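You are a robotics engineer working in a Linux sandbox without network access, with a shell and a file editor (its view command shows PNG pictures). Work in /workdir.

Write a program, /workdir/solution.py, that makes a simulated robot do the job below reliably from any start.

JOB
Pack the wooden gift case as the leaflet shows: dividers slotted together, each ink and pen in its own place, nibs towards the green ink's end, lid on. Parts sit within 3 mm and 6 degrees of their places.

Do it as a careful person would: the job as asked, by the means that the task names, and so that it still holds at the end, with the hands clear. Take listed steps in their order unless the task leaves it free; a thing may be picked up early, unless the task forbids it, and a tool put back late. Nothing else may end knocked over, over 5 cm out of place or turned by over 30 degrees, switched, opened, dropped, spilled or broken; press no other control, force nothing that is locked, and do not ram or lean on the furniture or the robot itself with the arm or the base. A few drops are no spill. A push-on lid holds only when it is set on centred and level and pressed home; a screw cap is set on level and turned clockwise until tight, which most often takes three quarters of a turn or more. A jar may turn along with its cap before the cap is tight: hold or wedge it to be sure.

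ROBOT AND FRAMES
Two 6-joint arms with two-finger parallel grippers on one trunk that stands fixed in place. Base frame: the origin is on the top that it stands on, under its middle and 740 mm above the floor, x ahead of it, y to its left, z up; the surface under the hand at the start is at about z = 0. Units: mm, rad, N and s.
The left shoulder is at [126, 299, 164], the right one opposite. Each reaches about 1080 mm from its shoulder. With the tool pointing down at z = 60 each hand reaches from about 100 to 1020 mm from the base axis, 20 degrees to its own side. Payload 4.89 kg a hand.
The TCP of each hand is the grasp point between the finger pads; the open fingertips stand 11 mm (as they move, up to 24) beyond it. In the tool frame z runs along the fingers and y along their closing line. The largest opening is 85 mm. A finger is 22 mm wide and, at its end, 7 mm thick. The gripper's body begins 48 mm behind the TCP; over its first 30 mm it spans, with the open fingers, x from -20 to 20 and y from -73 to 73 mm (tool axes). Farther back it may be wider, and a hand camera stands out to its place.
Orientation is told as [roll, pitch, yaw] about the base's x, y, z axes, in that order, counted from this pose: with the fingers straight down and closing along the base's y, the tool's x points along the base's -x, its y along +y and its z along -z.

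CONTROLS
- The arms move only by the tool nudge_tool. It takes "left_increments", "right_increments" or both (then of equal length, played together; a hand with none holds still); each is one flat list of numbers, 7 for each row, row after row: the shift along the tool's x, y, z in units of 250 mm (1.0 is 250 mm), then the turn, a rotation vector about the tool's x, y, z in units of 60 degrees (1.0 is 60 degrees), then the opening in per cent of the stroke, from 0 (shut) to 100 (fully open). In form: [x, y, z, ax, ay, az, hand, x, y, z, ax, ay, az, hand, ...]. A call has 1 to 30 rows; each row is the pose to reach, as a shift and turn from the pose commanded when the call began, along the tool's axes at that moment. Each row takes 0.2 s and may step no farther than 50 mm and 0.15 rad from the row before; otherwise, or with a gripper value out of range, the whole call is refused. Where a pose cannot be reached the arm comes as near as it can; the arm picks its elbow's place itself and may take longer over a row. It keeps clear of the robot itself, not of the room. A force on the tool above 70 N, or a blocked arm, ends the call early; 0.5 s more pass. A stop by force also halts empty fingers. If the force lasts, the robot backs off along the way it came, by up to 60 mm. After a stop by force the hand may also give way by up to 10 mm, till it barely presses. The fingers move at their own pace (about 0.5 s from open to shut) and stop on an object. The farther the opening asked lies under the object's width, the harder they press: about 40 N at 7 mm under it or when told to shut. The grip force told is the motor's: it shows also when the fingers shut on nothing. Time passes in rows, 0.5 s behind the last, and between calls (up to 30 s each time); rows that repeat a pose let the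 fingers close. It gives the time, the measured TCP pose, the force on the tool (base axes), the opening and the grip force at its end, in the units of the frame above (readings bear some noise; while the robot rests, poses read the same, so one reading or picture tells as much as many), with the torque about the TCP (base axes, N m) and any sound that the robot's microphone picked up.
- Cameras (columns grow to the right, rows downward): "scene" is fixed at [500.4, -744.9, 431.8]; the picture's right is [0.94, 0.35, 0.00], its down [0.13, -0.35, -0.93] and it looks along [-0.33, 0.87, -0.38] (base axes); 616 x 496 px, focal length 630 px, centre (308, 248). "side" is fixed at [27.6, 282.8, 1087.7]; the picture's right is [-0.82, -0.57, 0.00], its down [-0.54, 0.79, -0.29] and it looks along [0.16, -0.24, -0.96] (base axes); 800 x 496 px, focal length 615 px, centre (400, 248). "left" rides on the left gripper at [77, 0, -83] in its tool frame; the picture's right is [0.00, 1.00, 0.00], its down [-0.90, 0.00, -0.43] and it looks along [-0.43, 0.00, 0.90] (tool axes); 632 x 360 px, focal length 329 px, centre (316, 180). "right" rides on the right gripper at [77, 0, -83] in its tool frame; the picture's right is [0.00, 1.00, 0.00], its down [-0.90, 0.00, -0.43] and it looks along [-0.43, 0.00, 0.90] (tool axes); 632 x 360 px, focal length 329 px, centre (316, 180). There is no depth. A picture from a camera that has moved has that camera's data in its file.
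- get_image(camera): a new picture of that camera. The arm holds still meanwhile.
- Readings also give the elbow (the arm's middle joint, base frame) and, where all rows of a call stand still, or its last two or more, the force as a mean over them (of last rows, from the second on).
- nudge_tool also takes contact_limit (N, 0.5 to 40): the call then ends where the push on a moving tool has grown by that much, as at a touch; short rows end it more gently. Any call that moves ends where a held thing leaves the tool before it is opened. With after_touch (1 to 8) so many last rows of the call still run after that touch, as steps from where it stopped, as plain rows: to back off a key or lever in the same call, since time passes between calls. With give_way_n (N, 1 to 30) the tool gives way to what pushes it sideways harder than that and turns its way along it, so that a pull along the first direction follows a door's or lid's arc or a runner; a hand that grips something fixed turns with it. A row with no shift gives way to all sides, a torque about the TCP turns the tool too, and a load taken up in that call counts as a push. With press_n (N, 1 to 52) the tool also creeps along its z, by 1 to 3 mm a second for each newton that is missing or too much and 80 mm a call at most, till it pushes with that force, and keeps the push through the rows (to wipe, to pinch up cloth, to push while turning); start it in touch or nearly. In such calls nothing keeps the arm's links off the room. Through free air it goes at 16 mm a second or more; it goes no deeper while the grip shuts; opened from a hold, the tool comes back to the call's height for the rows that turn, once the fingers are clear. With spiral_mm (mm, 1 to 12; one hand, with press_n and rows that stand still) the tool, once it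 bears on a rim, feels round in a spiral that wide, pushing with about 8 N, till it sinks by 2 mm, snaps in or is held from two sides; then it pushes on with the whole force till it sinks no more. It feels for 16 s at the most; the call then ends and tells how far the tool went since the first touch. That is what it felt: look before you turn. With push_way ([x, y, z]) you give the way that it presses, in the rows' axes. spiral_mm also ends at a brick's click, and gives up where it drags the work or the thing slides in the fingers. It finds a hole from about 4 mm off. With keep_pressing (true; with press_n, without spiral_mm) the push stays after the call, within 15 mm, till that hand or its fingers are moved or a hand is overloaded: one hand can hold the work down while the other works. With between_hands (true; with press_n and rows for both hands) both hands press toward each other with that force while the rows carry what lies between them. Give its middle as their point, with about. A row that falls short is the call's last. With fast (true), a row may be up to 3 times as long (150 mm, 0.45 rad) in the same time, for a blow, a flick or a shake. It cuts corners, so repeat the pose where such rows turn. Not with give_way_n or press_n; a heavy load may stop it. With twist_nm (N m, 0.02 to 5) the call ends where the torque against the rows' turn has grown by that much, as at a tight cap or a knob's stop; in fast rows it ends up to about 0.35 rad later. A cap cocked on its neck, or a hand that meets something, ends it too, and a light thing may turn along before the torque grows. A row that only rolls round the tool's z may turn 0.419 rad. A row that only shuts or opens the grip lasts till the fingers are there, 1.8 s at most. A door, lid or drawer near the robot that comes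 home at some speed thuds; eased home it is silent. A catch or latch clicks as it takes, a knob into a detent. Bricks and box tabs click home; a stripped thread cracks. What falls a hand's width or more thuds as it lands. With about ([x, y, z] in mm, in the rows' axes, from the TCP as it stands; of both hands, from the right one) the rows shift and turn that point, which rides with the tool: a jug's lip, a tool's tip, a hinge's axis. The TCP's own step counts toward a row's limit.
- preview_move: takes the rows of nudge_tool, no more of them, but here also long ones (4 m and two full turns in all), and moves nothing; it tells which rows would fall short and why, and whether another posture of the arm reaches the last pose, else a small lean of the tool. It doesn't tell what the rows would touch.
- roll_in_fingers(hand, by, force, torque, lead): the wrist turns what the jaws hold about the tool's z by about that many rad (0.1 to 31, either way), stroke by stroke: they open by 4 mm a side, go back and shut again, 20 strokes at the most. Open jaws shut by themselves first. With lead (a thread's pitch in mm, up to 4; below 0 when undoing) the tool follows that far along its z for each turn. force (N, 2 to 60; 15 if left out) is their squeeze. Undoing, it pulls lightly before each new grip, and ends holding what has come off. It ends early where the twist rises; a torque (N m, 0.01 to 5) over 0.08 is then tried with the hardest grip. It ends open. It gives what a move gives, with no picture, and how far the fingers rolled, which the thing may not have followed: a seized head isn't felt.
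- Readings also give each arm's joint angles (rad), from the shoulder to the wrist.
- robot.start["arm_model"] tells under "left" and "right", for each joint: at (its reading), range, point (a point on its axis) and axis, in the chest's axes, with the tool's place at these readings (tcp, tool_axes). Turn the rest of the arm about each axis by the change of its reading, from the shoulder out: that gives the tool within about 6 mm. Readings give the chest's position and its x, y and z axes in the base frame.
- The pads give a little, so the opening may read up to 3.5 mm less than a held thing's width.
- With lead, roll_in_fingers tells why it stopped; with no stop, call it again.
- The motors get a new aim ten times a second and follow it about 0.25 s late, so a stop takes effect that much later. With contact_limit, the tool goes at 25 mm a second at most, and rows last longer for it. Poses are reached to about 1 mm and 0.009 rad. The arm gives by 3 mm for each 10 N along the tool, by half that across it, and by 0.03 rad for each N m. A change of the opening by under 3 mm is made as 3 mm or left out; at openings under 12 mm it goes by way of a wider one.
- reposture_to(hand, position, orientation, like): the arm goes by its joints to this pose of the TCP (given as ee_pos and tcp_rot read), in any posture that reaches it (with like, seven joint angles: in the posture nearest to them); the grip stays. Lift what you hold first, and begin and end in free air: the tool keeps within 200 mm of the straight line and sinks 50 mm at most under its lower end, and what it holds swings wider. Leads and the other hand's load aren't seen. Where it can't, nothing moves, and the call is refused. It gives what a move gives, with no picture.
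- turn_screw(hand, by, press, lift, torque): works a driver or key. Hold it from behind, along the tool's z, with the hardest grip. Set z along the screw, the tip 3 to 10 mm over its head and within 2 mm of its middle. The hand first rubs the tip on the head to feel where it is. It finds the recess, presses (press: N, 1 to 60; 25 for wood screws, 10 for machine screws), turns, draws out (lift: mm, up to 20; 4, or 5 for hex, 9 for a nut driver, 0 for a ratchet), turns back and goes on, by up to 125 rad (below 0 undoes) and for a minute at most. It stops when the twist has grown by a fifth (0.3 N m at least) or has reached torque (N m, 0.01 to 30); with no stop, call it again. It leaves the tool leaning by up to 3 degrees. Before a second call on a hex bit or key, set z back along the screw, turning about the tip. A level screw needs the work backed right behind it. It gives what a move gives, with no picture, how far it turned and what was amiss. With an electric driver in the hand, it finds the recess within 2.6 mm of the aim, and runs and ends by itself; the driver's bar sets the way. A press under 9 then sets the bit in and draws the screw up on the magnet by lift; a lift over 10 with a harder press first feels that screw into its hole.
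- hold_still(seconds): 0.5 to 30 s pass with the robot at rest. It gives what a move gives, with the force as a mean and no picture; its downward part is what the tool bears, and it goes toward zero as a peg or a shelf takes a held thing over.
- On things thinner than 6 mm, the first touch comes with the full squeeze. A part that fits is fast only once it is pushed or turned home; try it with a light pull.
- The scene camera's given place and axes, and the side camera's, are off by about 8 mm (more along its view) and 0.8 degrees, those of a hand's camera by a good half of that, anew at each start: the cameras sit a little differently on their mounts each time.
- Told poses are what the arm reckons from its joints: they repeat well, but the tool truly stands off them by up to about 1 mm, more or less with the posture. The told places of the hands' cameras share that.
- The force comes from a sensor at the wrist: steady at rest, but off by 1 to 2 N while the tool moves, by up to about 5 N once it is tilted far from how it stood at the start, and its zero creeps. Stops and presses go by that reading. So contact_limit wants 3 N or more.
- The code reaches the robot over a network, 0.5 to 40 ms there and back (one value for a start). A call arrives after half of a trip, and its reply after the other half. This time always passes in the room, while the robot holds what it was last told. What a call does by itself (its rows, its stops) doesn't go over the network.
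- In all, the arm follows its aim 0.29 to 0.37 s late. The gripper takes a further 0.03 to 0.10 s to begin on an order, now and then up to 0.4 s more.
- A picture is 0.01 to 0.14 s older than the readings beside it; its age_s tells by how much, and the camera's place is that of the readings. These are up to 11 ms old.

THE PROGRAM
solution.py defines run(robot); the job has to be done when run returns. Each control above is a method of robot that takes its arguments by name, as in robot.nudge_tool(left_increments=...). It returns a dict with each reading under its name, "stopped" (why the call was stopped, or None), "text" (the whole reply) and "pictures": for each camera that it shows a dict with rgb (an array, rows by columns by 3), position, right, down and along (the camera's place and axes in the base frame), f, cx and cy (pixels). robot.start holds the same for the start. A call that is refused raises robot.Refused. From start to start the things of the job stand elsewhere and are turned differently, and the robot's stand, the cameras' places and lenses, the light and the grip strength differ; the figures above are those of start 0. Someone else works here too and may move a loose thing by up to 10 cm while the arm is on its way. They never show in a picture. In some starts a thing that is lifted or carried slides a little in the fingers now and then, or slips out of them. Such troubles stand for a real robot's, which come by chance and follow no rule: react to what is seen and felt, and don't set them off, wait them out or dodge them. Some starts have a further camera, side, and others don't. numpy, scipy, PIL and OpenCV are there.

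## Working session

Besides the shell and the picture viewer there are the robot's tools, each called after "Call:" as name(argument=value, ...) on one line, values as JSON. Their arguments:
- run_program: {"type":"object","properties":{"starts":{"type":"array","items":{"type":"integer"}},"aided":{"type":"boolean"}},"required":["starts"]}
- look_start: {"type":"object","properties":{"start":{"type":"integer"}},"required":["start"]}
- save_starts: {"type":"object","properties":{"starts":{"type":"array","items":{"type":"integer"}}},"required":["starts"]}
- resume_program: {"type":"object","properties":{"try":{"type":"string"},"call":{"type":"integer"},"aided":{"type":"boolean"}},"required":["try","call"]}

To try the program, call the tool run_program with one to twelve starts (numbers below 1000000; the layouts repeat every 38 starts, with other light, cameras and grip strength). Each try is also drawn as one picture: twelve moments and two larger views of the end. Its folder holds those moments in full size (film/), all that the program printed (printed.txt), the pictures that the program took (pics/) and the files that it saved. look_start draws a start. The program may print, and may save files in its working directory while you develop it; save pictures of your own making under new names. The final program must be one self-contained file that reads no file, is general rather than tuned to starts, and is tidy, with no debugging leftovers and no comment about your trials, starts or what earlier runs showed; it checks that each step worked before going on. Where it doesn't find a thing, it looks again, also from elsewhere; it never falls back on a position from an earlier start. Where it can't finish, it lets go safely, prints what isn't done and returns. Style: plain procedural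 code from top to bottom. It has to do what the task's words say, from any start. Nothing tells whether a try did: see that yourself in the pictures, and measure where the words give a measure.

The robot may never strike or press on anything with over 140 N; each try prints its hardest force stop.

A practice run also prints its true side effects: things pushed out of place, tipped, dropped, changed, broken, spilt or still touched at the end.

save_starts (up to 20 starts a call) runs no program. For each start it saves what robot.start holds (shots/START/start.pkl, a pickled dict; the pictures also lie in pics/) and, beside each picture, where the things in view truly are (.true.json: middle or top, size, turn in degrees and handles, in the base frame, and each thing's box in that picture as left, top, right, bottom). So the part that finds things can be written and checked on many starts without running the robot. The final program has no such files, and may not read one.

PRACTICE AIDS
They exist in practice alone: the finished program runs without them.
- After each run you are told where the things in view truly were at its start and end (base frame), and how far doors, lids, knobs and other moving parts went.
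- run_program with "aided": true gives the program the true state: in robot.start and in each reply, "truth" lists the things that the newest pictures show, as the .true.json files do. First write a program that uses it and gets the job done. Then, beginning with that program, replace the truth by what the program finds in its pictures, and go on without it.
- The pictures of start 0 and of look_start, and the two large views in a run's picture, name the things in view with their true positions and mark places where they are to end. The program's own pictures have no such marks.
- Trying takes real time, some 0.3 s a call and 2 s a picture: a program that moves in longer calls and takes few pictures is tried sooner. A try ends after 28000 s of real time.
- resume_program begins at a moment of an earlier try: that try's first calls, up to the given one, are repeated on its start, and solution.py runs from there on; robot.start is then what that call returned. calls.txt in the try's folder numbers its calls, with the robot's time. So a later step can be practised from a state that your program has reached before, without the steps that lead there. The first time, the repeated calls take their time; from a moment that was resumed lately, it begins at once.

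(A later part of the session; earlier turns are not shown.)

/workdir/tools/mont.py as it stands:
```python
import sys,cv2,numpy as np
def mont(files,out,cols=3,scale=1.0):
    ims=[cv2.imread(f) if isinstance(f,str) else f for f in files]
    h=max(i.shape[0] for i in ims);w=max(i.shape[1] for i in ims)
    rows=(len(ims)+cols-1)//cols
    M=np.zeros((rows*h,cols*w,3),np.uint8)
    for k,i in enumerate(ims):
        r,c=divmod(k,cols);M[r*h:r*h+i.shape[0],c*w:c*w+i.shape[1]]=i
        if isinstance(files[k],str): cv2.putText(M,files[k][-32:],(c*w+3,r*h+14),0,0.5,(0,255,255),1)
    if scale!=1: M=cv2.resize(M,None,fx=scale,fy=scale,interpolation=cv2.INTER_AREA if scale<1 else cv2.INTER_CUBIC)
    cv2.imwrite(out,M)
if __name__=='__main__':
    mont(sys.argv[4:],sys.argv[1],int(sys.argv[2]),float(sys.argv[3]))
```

View /workdir/view/m.png

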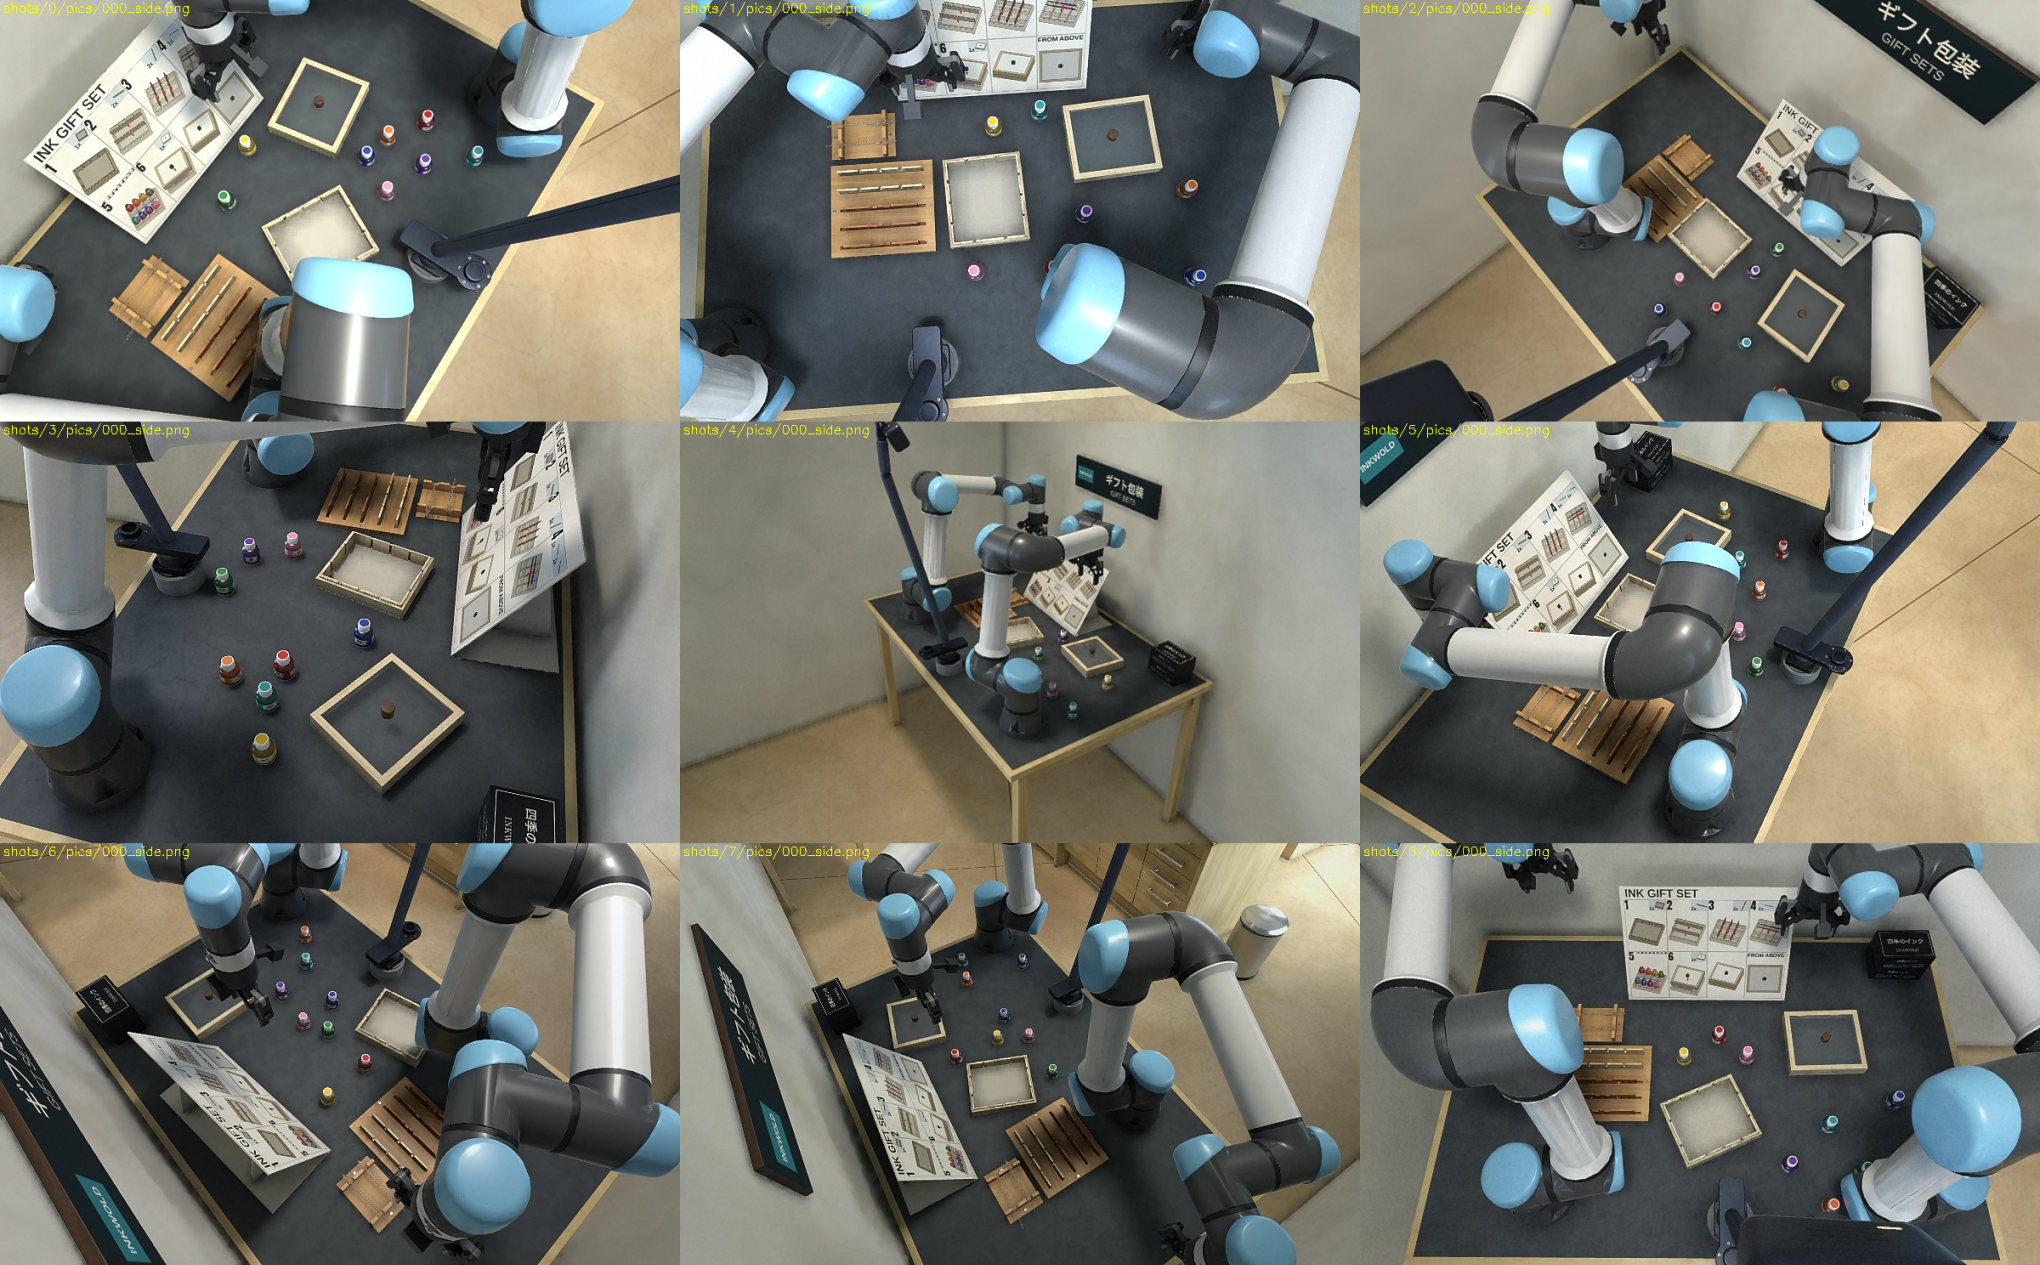

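View /workdir/view/m2.png

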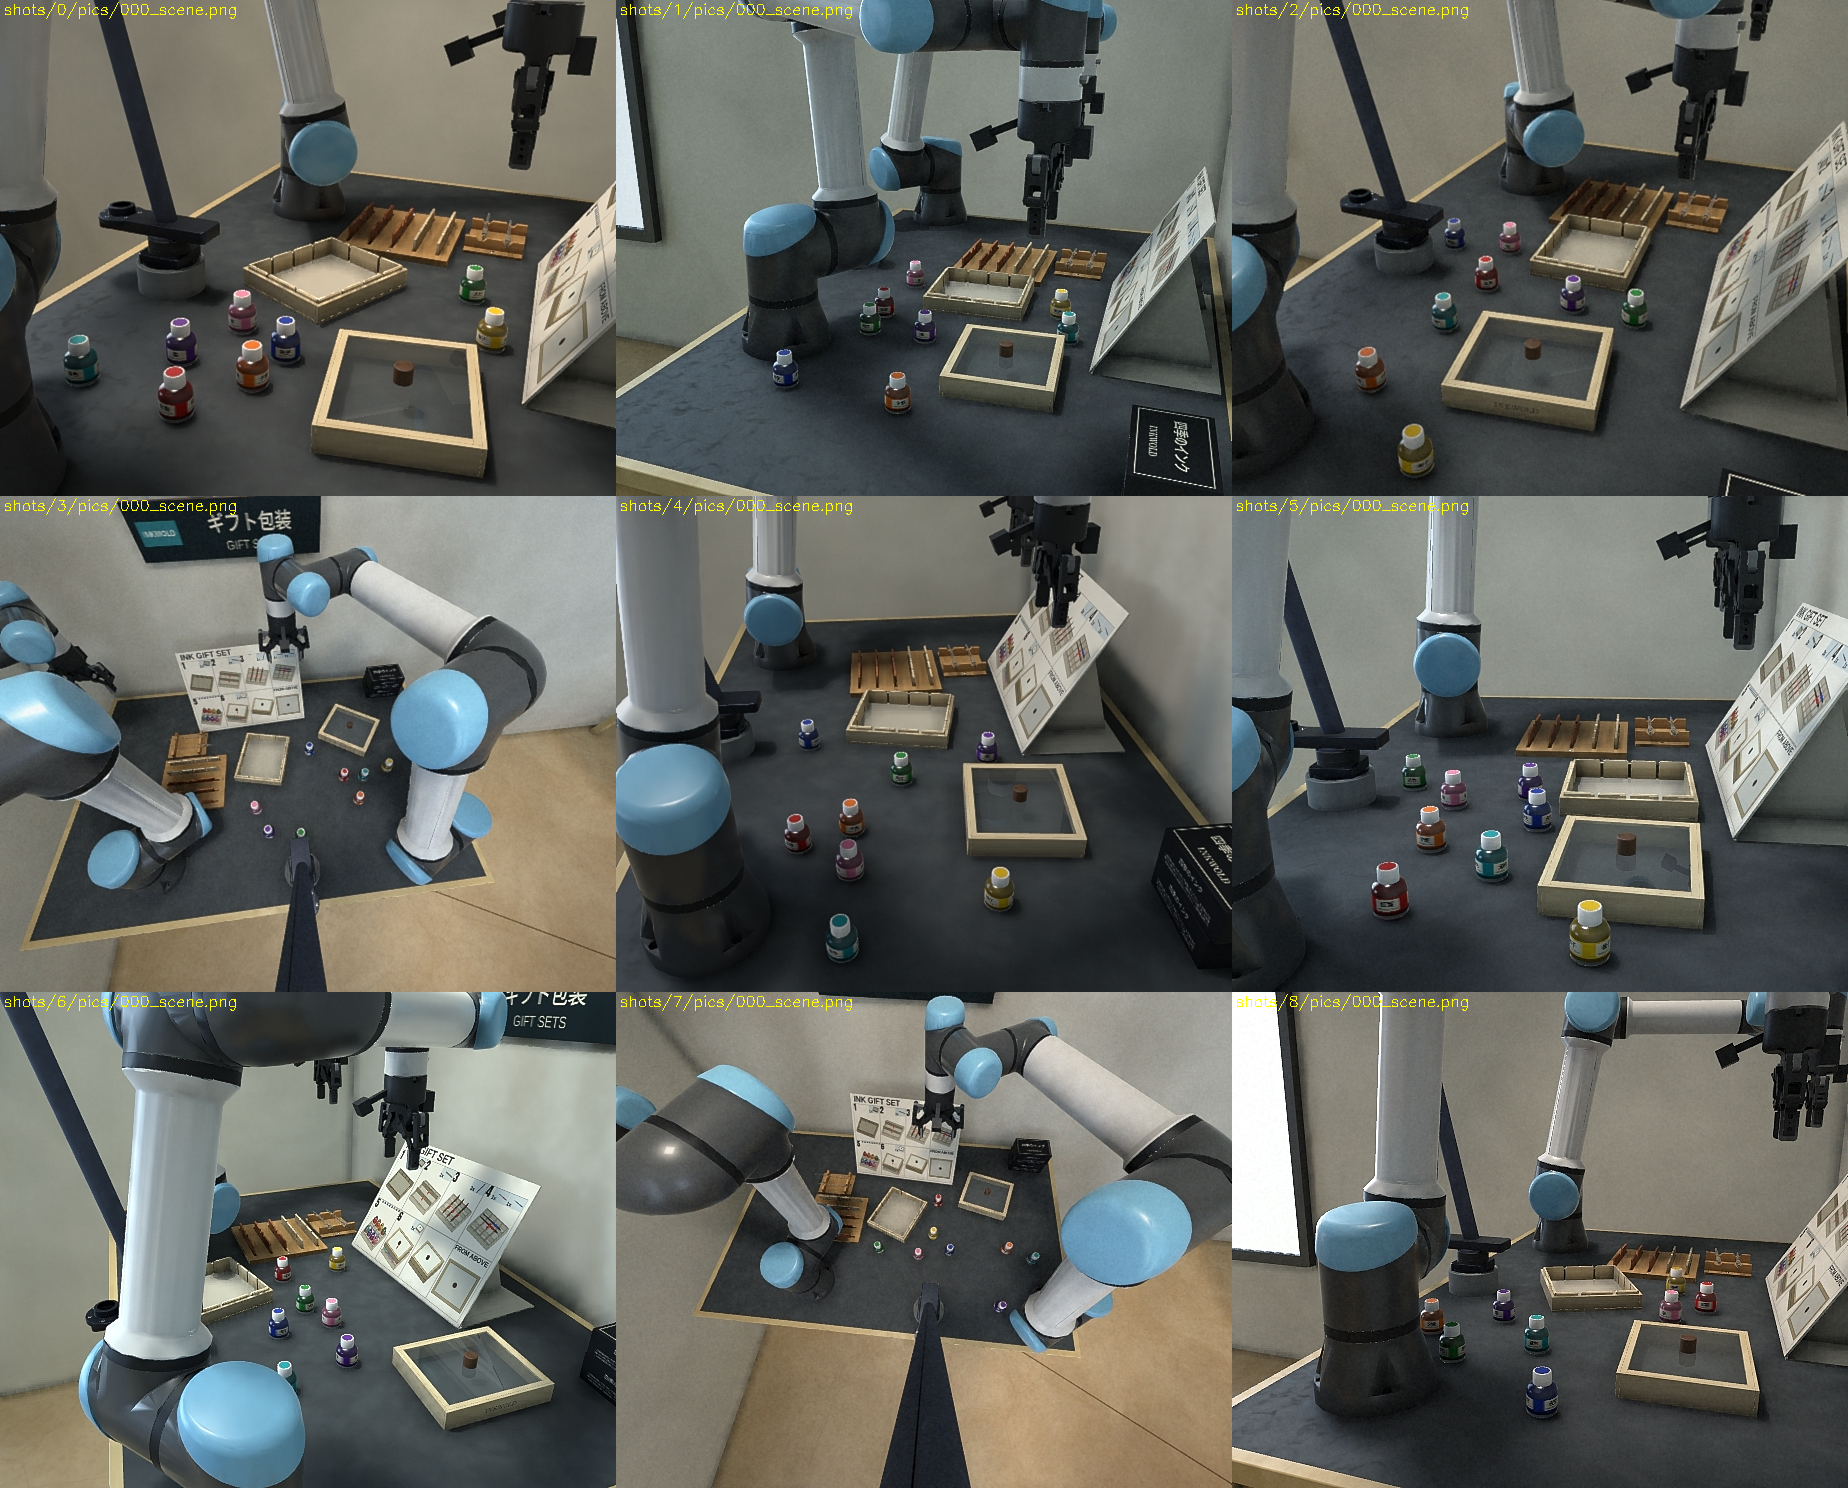

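```bash
cd /workdir && cat > tools/overview.py <<'E'
import json,glob,pickle,numpy as np,cv2
W=np.zeros((900,1500,3),np.uint8)
def px(x,y): return (int(750-y),int(750-x))
for s in range(38):
    T={}
    for f in glob.glob(f'shots/{s}/pics/*.true.json'):
        for t in json.load(open(f))['things']:
            T[(t['name'],tuple(t['centre']))]=t
    st=pickle.load(open(f'shots/{s}/start.pkl','rb'))
    L=list(T.values())
    c=[t for t in L if 'case' in t['name']][0]
    d=sorted([t for t in L if 'divider' in t['name']],key=lambda t:t['centre'])
    p=[t for t in L if 'pen' in t['name']]
    print(s,len(T),len(st['pictures']),'case',c['centre'][:2],c['yaw'],'div',d[0]['centre'][:2],''.join(t['name'][0] for t in d),set(t['yaw'] for t in d),'pens',[(t['name'][0],*t['centre'][:2]) for t in p], 'L',np.round(st['left_ee_pos']),'R',np.round(st['right_ee_pos']))
    for t in L:
        col=(255,255,255) if 'case' in t['name'] else (0,255,0) if 'ink' in t['name'] else (0,128,255) if 'div' in t['name'] else (255,0,255)
        cv2.circle(W,px(*t['centre'][:2]),4,col,-1)
for y in (420,-420): cv2.circle(W,px(60,y),75,(255,200,0),1)
cv2.circle(W,px(0,0),40,(255,200,0),1)
cv2.imwrite('view/lay.png',cv2.resize(W,None,fx=.6,fy=.6,interpolation=cv2.INTER_AREA))
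E
python3 tools/overview.py | sed 's/\.0//g'
```

```text
0 16 4 case [213, 96] 64 div [195, 350] nnnll {-90} pens [('b', 418, 411), ('r', 460, 387)] L [470. 489. 284.] R [474. -14. 267.]
1 16 4 case [326, -122] 3 div [245, 100] nnnll {-90} pens [('b', 468, 140), ('r', 512, 140)] L [473. -43. 286.] R [ 506. -512.  288.]
2 16 4 case [300, 142] 92 div [195, 350] nnnll {-90} pens [('b', 418, 390), ('r', 462, 390)] L [486. 578. 335.] R [474.  11. 251.]
3 16 4 case [391, 102] -13 div [245, 350] nnnll {-90} pens [('b', 467, 361), ('r', 512, 390)] L [539. 563. 272.] R [562. -17. 319.]
4 16 4 case [333, 62] 168 div [245, 300] nnnll {-90} pens [('b', 468, 340), ('r', 512, 340)] L [614. 336. 257.] R [ 548. -121.  291.]
5 16 4 case [430, 47] 0 div [245, 350] nnnll {-90} pens [('b', 468, 390), ('r', 512, 390)] L [598. 424. 255.] R [ 551. -106.  265.]
6 16 4 case [126, 176] -74 div [245, 400] nnnll {-90} pens [('b', 468, 440), ('r', 512, 439)] L [519. 544. 337.] R [474.  40. 303.]
7 16 4 case [363, 156] 158 div [245, 400] nnnll {-90} pens [('b', 471, 441), ('r', 513, 463)] L [321. 782. 258.] R [474.  24. 320.]
8 16 4 case [227, 42] 115 div [245, 300] nnnll {-90} pens [('b', 467, 364), ('r', 512, 340)] L [647. 397. 335.] R [ 539. -155.  325.]
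9 16 4 case [422, 52] -173 div [245, 300] nnnll {-90} pens [('b', 468, 340), ('r', 511, 357)] L [627. 433. 289.] R [ 534. -173.  278.]
10 16 4 case [271, -24] 173 div [245, 200] nnnll {-90} pens [('b', 466, 256), ('r', 514, 266)] L [536. 166. 292.] R [ 575. -370.  262.]
11 16 4 case [329, -15] -165 div [245, 200] nnnll {-90} pens [('b', 466, 255), ('r', 512, 240)] L [532. 177. 344.] R [ 600. -309.  270.]
12 16 4 case [333, 127] -79 div [245, 400] nnnll {-90} pens [('b', 468, 440), ('r', 512, 440)] L [473. 573. 277.] R [471.  60. 288.]
13 16 4 case [324, 19] 89 div [245, 300] nnnll {-90} pens [('b', 468, 340), ('r', 511, 337)] L [648. 298. 270.] R [ 663. -273.  272.]
14 16 4 case [351, 171] -69 div [245, 400] nnnll {-90} pens [('b', 468, 440), ('r', 512, 440)] L [553. 525. 297.] R [557. -68. 258.]
15 16 4 case [199, 75] -57 div [245, 300] nnnll {-90} pens [('b', 469, 359), ('r', 512, 340)] L [493. 348. 246.] R [ 526. -196.  338.]
16 16 4 case [381, 31] -178 div [245, 300] nnnll {-90} pens [('b', 468, 340), ('r', 512, 340)] L [664. 433. 260.] R [ 540. -155.  320.]
17 16 4 case [396, 45] -140 div [245, 300] nnnll {-90} pens [('b', 467, 366), ('r', 512, 362)] L [664. 293. 278.] R [ 595. -216.  309.]
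18 16 4 case [187, 112] 42 div [245, 350] nnnll {-90} pens [('b', 468, 390), ('r', 512, 390)] L [545. 421. 338.] R [554. -88. 314.]
19 16 4 case [373, 97] -1 div [245, 350] nnnll {-90} pens [('b', 468, 390), ('r', 512, 390)] L [589. 447. 318.] R [474.   4. 291.]
20 16 4 case [164, 150] 113 div [245, 400] nnnll {-90} pens [('b', 468, 440), ('r', 512, 440)] L [464. 579. 245.] R [472.  54. 267.]
21 16 4 case [283, 151] 85 div [245, 400] nnnll {-90} pens [('b', 468, 440), ('r', 512, 412)] L [580. 387. 252.] R [ 544. -136.  273.]
22 16 4 case [253, 32] 26 div [245, 300] nnnll {-90} pens [('b', 468, 340), ('r', 512, 340)] L [543. 284. 300.] R [ 539. -156.  290.]
23 16 4 case [379, -82] -98 div [245, 200] nnnll {-90} pens [('b', 470, 237), ('r', 512, 240)] L [548. 119. 339.] R [ 537. -368.  260.]
24 16 4 case [366, -42] 94 div [245, 300] nnnll {-90} pens [('b', 468, 340), ('r', 512, 340)] L [509. 238. 292.] R [ 653. -282.  272.]
25 16 4 case [365, 177] -8 div [245, 400] nnnll {-90} pens [('b', 468, 440), ('r', 512, 468)] L [549. 550. 272.] R [475.  16. 244.]
26 16 4 case [231, 125] -172 div [245, 350] nnnll {-90} pens [('b', 468, 403), ('r', 512, 390)] L [606. 340. 308.] R [ 538. -159.  253.]
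27 16 4 case [322, -84] -170 div [245, 200] nnnll {-90} pens [('b', 468, 240), ('r', 512, 240)] L [643.  73. 247.] R [ 547. -438.  296.]
28 16 4 case [264, -7] 89 div [195, 250] nnnll {-90} pens [('b', 418, 290), ('r', 460, 309)] L [622. 342. 328.] R [ 541. -148.  326.]
29 16 4 case [331, 84] -92 div [245, 300] nnnll {-90} pens [('b', 468, 340), ('r', 512, 340)] L [526. 196. 345.] R [ 682. -381.  287.]
30 16 4 case [393, 107] 54 div [245, 400] nnnll {-90} pens [('b', 468, 440), ('r', 514, 452)] L [520. 499. 267.] R [386.  34. 321.]
31 16 4 case [305, 12] -12 div [245, 250] nnnll {-90} pens [('b', 468, 290), ('r', 512, 290)] L [524. 202. 256.] R [ 698. -381.  243.]
32 16 4 case [321, 62] -101 div [245, 300] nnnll {-90} pens [('b', 468, 340), ('r', 512, 340)] L [534. 406. 273.] R [559. -51. 312.]
33 16 4 case [197, 107] -3 div [195, 350] nnnll {-90} pens [('b', 418, 390), ('r', 461, 408)] L [645. 475. 299.] R [554. -89. 278.]
34 16 4 case [407, 63] -97 div [245, 300] nnnll {-90} pens [('b', 468, 340), ('r', 511, 335)] L [465. 382. 271.] R [ 551. -108.  324.]
35 16 4 case [452, 99] 176 div [245, 300] nnnll {-90} pens [('b', 468, 340), ('r', 512, 340)] L [610. 515. 300.] R [475.  10. 320.]
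36 16 4 case [417, -43] -91 div [245, 200] nnnll {-90} pens [('b', 468, 240), ('r', 512, 240)] L [520. 210. 279.] R [ 530. -182.  336.]
37 16 4 case [413, 25] -162 div [245, 300] nnnll {-90} pens [('b', 468, 342), ('r', 512, 340)] L [617. 274. 242.] R [ 595. -251.  282.]
```

View /workdir/view/lay.png

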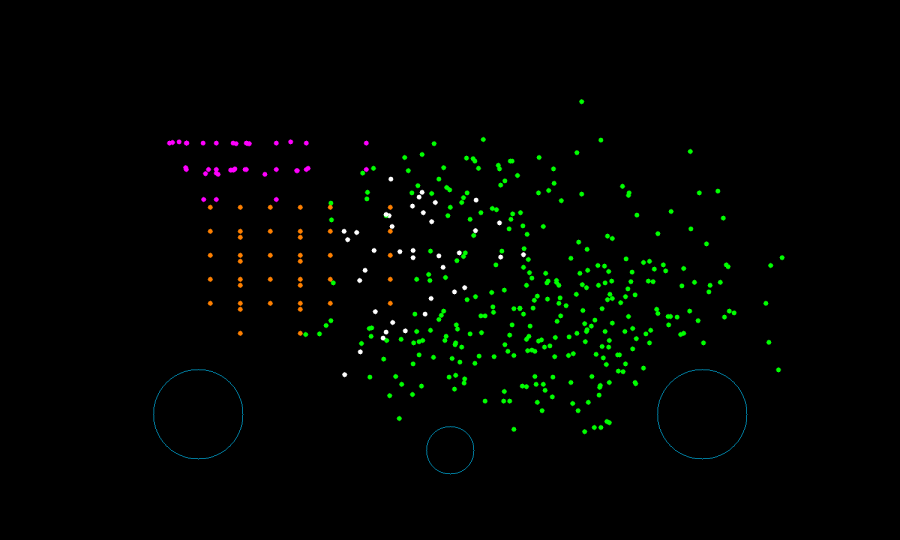

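```bash
cd /workdir && mkdir -p dev && cat > dev/base0.py <<'E'
import numpy as np, cv2, pickle
from scipy.spatial.transform import Rotation as Rot
R0=np.diag([-1.,1.,-1.])
def rpy(r): return Rot.from_euler('xyz',r).as_matrix()@R0
def tool(yaw,pitch=0,roll=0): return rpy([roll,pitch,yaw])
G={}
def init(robot):
    G['robot']=robot; G['r']=robot.start; G['n']=0
    for h in('left','right'):
        G[h]=dict(p=np.array(robot.start[h+'_ee_pos']),R=rpy(robot.start[h+'_tcp_rot']),g=100)
def pose(h): return np.array(G['r'][h+'_ee_pos']),rpy(G['r'][h+'_tcp_rot'])
def rows_to(h,p,R,g,step=45,astep=.14):
    a=G[h]; d=a['R'].T@(np.array(p)-a['p']); w=Rot.from_matrix(a['R'].T@R).as_rotvec()
    n=max(1,int(np.ceil(max(np.linalg.norm(d)/step,np.linalg.norm(w)/astep))))
    return d,w,n
def move(h,p=None,R=None,g=None,step=45,hold=0,**kw):
    a=G[h]
    p=a['p'] if p is None else np.array(p,float); R=a['R'] if R is None else R; g=a['g'] if g is None else g
    while True:
        d,w,n=rows_to(h,p,R,g,step)
        m=min(n,30-hold); rows=[]
        for i in range(1,m+1): rows+=list(d*i/n/250)+list(w*i/n/(np.pi/3))+[g]
        rows+=rows[-7:]*hold
        r=G['robot'].nudge_tool(**{h+'_increments':[float(x) for x in rows]},**kw); G['r']=r
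        a['p']=a['p']+a['R']@d*m/n; a['R']=a['R']@Rot.from_rotvec(w*m/n).as_matrix(); a['g']=g
        if r['stopped']:
            print('STOP',r['stopped']); a['p'],a['R']=pose(h); return r
        if m==n: break
    e=pose(h)[0]-a['p']
    if np.linalg.norm(e)>2: print('short',h,e.round(1),r['text'][:400])
    return r
def snap(cam,name):
    r=G['robot'].get_image(camera=cam); p=r['pictures'][cam]
    pickle.dump((p,{k:v for k,v in r.items() if k!='pictures'}),open(f'{name}.pkl','wb'))
    cv2.imwrite(f'{name}.png',p['rgb'][:,:,::-1]); return p
CAM=np.array([77,0,-83.]); ALONG=np.array([-.4325,0,.9017])
def look(h,target,dist,yaw,elev,name):
    # elev: angle of the view from vertical (rad), leaning toward heading yaw
    R=tool(yaw,-(elev-0.447))
    c=np.array(target)-R@ALONG*dist
    move(h,c-R@CAM,R); return snap(h,name)
E
cat dev/base0.py > solution.py; cat >> solution.py <<'E'
def run(robot):
    init(robot)
    r=move('right',[400,-200,300]); print(r['text']); print(r.keys(), r['pictures'].keys())
    look('left',[620,200,110],330,0,0.8,'leafA')
    look('left',[620,200,110],230,0,0.8,'leafB')
    look('left',[585,230,55],170,0,0.8,'leafC')
    look('left',[650,120,150],180,0,0.8,'leafD')
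    look('left',[650,0,150],180,0,0.8,'leafE')
    look('left',[585,60,55],190,0,0.8,'leafF')
    look('left',[213,96,20],260,0,0.2,'caseA')
    look('left',[213,96,20],200,np.radians(64-90),0.7,'caseB')
    look('left',[300,350,20],260,0,0.2,'divA')
    look('left',[330,350,20],200,0,0.75,'divB')
    look('left',[440,390,20],200,0,0.2,'penA')
    print(G['r']['text'])
    try:
        print(robot.preview_move(left_increments=[1,0,0,0,0,0,100, 1.5,0,0,0,0,0,100])) 
    except Exception as e: print(e)
E
```

```text
(no output)
```

Call:
run_program(starts=[0])

```text
start 0: the program ran to its end; ended at 19 s after 24 calls; force stops 0; side effects: none; picture: runs/003_start0/film.png
truly, at the start (base frame, mm): wooden gift case middle [213.0, 96.0, 18.0], turned 64.0 degrees; long divider middle [315.0, 350.0, 19.0], turned -90.0 degrees; long divider middle [355.0, 350.0, 19.0], turned -90.0 degrees; notched divider middle [195.0, 350.0, 19.0], turned -90.0 degrees; notched divider middle [235.0, 350.0, 19.0], turned -90.0 degrees; notched divider middle [275.0, 350.0, 19.0], turned -90.0 degrees; small red ink bottle middle [172.0, -264.0, 26.0], turned -130.0 degrees; small orange ink bottle middle [224.0, -184.0, 26.0], turned -168.0 degrees; small yellow ink bottle middle [471.0, 11.0, 26.0], turned -37.0 degrees; small green ink bottle middle [430.0, 138.0, 26.0], turned 153.0 degrees; small teal ink bottle middle [38.0, -251.0, 26.0], turned -113.0 degrees; small blue ink bottle middle [236.0, -116.0, 26.0], turned 141.0 degrees; small purple ink bottle middle [122.0, -171.0, 26.0], turned 9.0 degrees; small pink ink bottle middle [156.0, -73.0, 26.0], turned 100.0 degrees; blue gift pen middle [418.0, 411.0, 23.0], turned -172.0 degrees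; red gift pen middle [460.0, 387.0, 23.0], turned -88.0 degrees
truly, at the end (base frame, mm): wooden gift case middle [213.0, 96.0, 18.0], turned 64.0 degrees; long divider middle [315.0, 350.0, 19.0], turned -90.0 degrees; long divider middle [355.0, 350.0, 19.0], turned -90.0 degrees; notched divider middle [195.0, 350.0, 19.0], turned -90.0 degrees; notched divider middle [235.0, 350.0, 19.0], turned -90.0 degrees; notched divider middle [275.0, 350.0, 19.0], turned -90.0 degrees; small red ink bottle middle [172.0, -264.0, 26.0], turned -130.0 degrees; small orange ink bottle middle [224.0, -184.0, 26.0], turned -168.0 degrees; small yellow ink bottle middle [471.0, 11.0, 26.0], turned -37.0 degrees; small green ink bottle middle [430.0, 138.0, 26.0], turned 153.0 degrees; small teal ink bottle middle [38.0, -251.0, 26.0], turned -113.0 degrees; small blue ink bottle middle [236.0, -116.0, 26.0], turned 141.0 degrees; small purple ink bottle middle [122.0, -171.0, 26.0], turned 9.0 degrees; small pink ink bottle middle [156.0, -73.0, 26.0], turned 100.0 degrees; blue gift pen middle [418.0, 411.0, 23.0], turned -172.0 degrees; red gift pen middle [460.0, 387.0, 23.0], turned -88.0 degrees
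0.3, 163.9]
chest axes: [[1.0, -0.0001, 0.0], [0.0001, 1.0, 0.0], [0.0, 0.0, 1.0]]
dict_keys(['stopped', 'text', 'clock', 'left_ee_pos', 'left_tcp_rot', 'left_force', 'left_moment', 'left_gripper_width', 'left_gripper_force', 'left_joint angles', 'left_elbow', 'right_ee_pos', 'right_tcp_rot', 'right_force', 'right_moment', 'right_gripper_width', 'right_gripper_force', 'right_joint angles', 'right_elbow', "right joints allow a turn about the tool's z of", 'chest position', 'chest axes', 'pictures']) dict_keys([])
short left [ 2.3  0.2 10.8] clock: 17.8
left_ee_pos: [294.2, 350.2, 120.9]
left_tcp_rot: [0.002, -0.213, 0.0]
left_force: [-0.1, 0.2, 0.2]
left_moment: [-0.03, -0.02, 0.04]
left_gripper_width: 85.2
left_gripper_force: 0.0
left_joint angles: [-0.387, -0.918, 0.0, 2.705, 1.986, 1.492, -0.379]
left_elbow: [-250.1, 286.0, 422.0]
left hand out of reach, approached as far as the arm can: row 4 (row 4: the arm would meet the robot'
short left [ 2.4  0.2 -5. ] clock: 19.2
left_ee_pos: [457.0, 390.2, 111.7]
left_tcp_rot: [0.002, 0.347, 0.0]
left_force: [-1.1, -0.5, 0.4]
left_moment: [0.05, -0.16, -0.06]
left_gripper_width: 85.2
left_gripper_force: 0.2
left_joint angles: [-0.22, 0.093, 0.0, 2.059, 1.81, 1.648, -0.206]
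left_elbow: [100.2, 422.0, 587.0]
right_ee_pos: [399.8, -199.8, 299.9]
right_tcp_rot: [0.0, 0.0, 0.0]
right_force: [0.3, 0.1, -0.4]
right_m
clock: 19.2
left_ee_pos: [457.0, 390.2, 111.7]
left_tcp_rot: [0.002, 0.347, 0.0]
left_force: [-1.1, -0.5, 0.4]
left_moment: [0.05, -0.16, -0.06]
left_gripper_width: 85.2
left_gripper_force: 0.2
left_joint angles: [-0.22, 0.093, 0.0, 2.059, 1.81, 1.648, -0.206]
left_elbow: [100.2, 422.0, 587.0]
right_ee_pos: [399.8, -199.8, 299.9]
right_tcp_rot: [0.0, 0.0, 0.0]
right_force: [0.3, 0.1, -0.4]
right_moment: [-0.01, 0.06, -0.01]
right_gripper_width: 85.2
right_gripper_force: 0.1
right_joint angles: [0.237, -0.258, 0.0, 1.913, 1.655, 1.571, 0.237]
right_elbow: [-47.1, -438.9, 574.9]
left joints allow a turn about the tool's z of: [2.793, -3.142]
chest position: [0.0, -0.3, 163.9]
chest axes: [[1.0, -0.0002, 0.0], [0.0002, 1.0, 0.0], [0.0, 0.0, 1.0]]
{'stopped': None, 'text': "left hand would fall short: row 2 (row 2: the arm would meet the robot's body; short by 112.0 mm and 0.0 rad; no clear posture reaches the last pose from here)", 'left hand would fall short': "row 2 (row 2: the arm would meet the robot's body; short by 112.0 mm and 0.0 rad; no clear posture reaches the last pose from here)", 'pictures': {}}
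```

```bash
cd /workdir && ls runs/003_start0 runs/003_start0/*/ && cat runs/003_start0/calls.txt | cut -c1-200 | head -8; cd runs/003_start0; python3 - <<'E'
import cv2,sys
sys.path.insert(0,'/workdir/tools')
from mont import mont
ims=[cv2.imread(f'leaf{c}.png')[::-1,::-1].copy() for c in 'ABCDEF']
mont(ims,'/workdir/view/m.png',2,1.5)
E
```

```text
runs/003_start0:
calls.txt
caseA.pkl
caseA.png
caseB.pkl
caseB.png
divA.pkl
divA.png
divB.pkl
divB.png
film
film.png
leafA.pkl
leafA.png
leafB.pkl
leafB.png
leafC.pkl
leafC.png
leafD.pkl
leafD.png
leafE.pkl
leafE.png
leafF.pkl
leafF.png
penA.pkl
penA.png
pics
printed.txt
solution.py

runs/003_start0/film/:
00_0s.png
01_0s.png
02_6s.png
03_6s.png
04_6s.png
05_13s.png
06_13s.png
07_18s.png
08_18s.png
09_18s.png
10_19s.png
11_19s.png

runs/003_start0/pics/:
000_left.json
000_left.png
000_right.json
000_right.png
000_scene.json
000_scene.png
000_side.json
000_side.png
003_left.json
003_left.png
005_left.json
005_left.png
008_left.json
008_left.png
010_left.json
010_left.png
012_left.json
012_left.png
014_left.json
014_left.png
017_left.json
017_left.png
019_left.json
019_left.png
021_left.json
021_left.png
024_left.json
024_left.png
026_left.json
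026_left.png
1 1.7 s nudge_tool
2 3.7 s nudge_tool
3 3.7 s get_image
4 5.0 s nudge_tool
5 5.0 s get_image
6 6.2 s nudge_tool
7 6.3 s get_image
8 7.7 s nudge_tool
```

View /workdir/view/m.png

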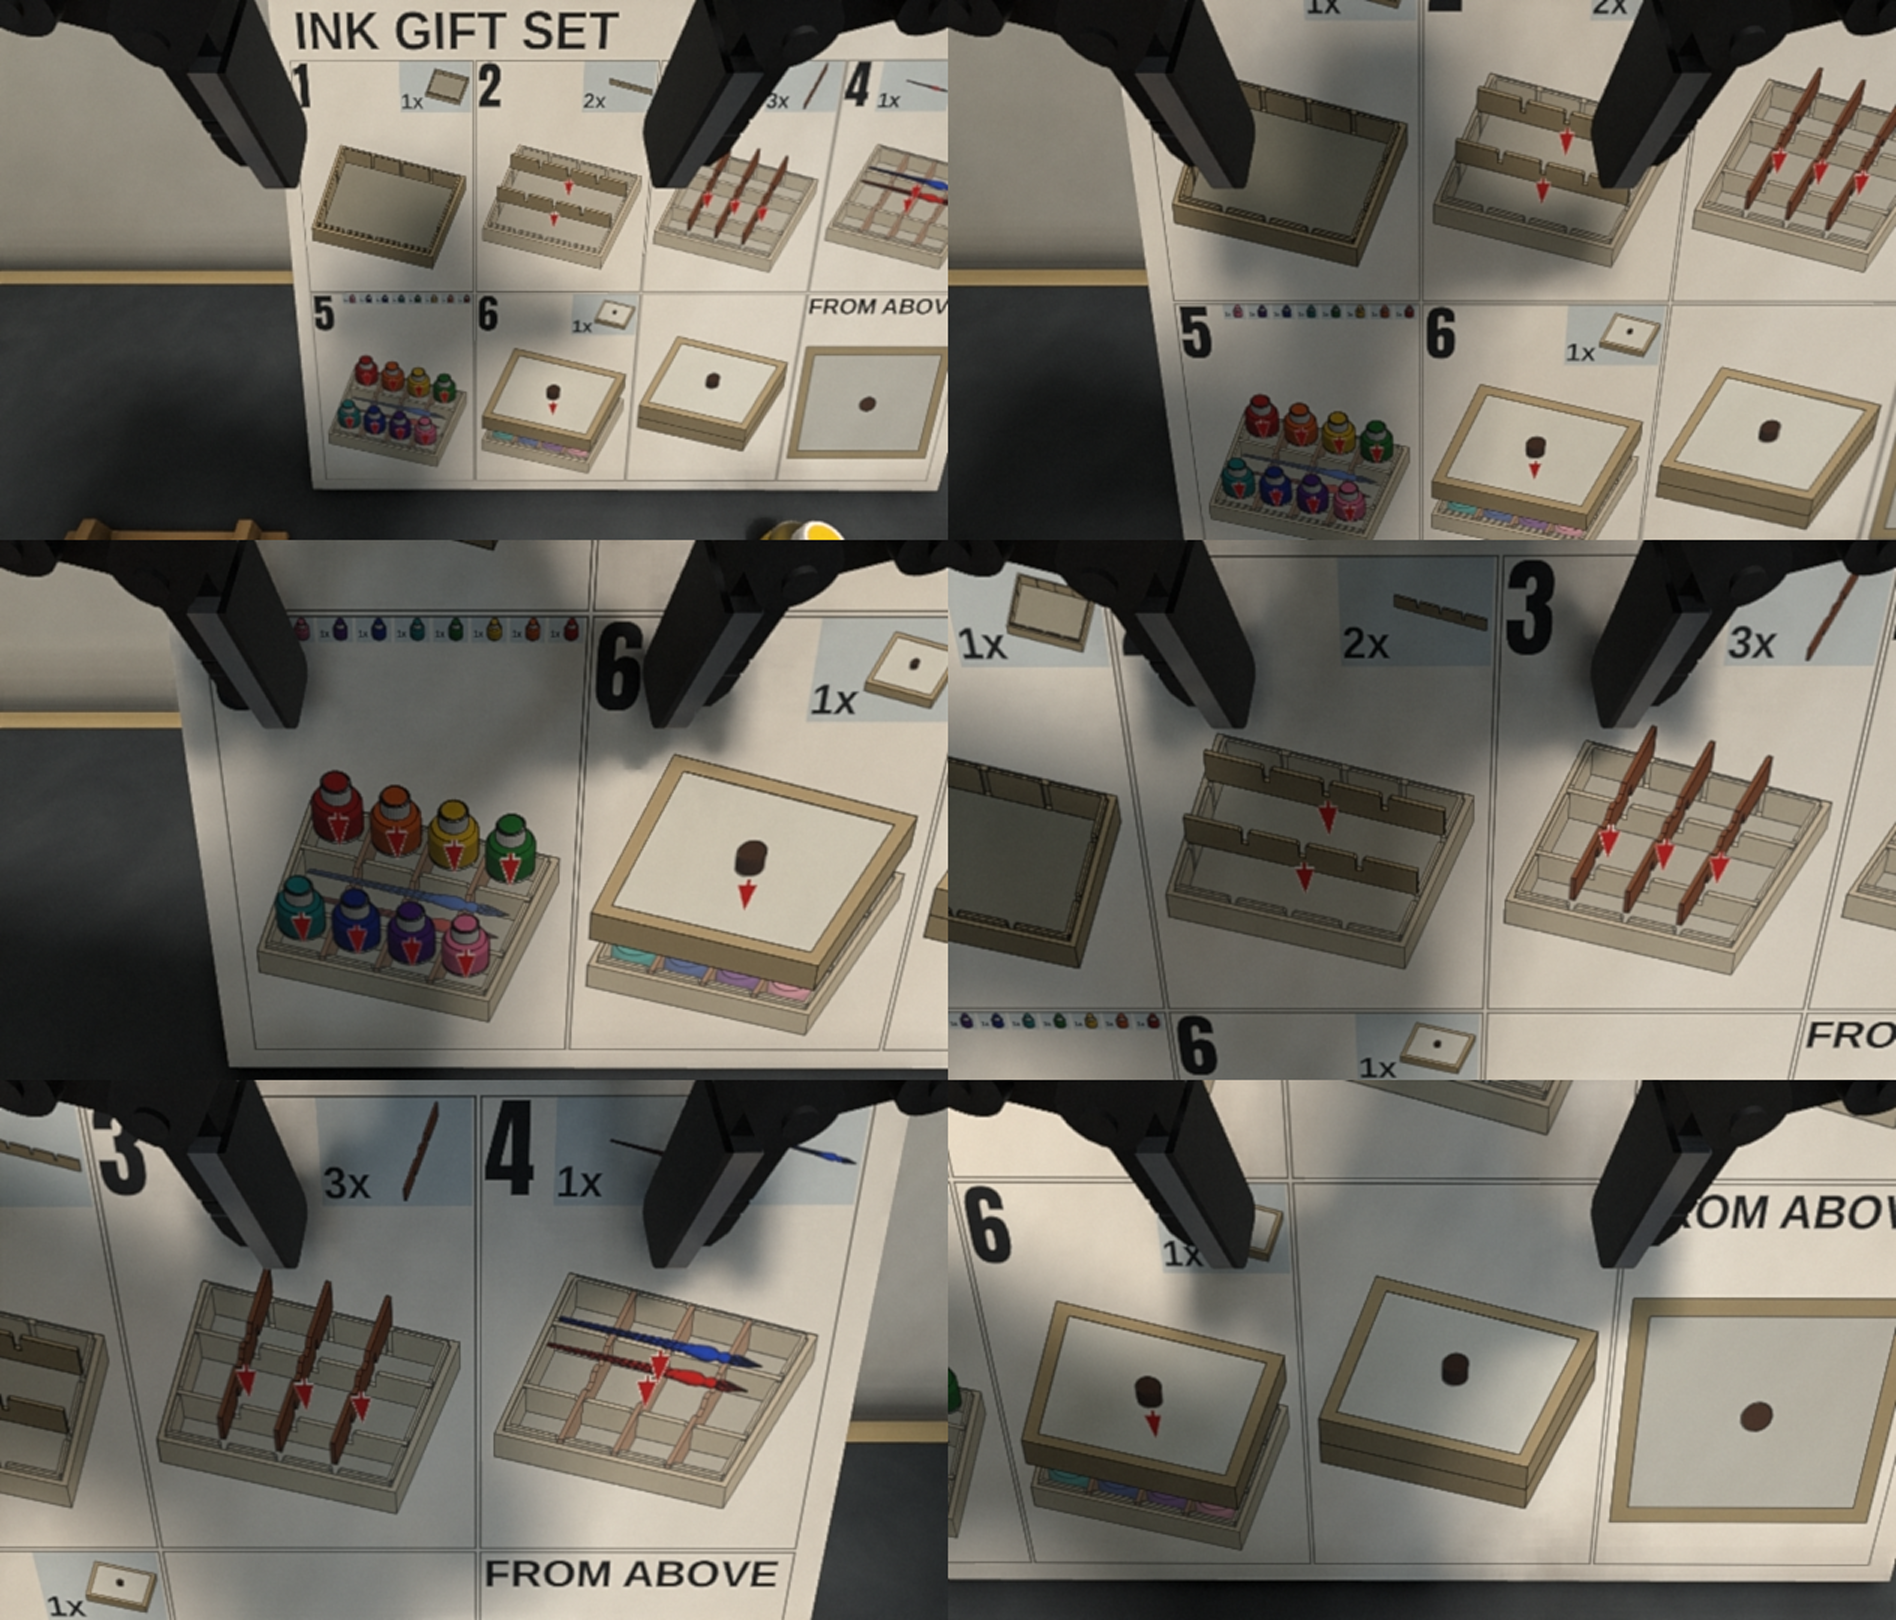

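```bash
cd /workdir/runs/003_start0; python3 - <<'E'
import cv2,sys
sys.path.insert(0,'/workdir/tools')
from mont import mont
ims=[cv2.imread(f'{c}.png')[::-1,::-1].copy() for c in ['caseA','caseB','divA','divB','penA']]
mont(ims,'/workdir/view/m.png',2,1.5)
E
```

```text
(no output)
```

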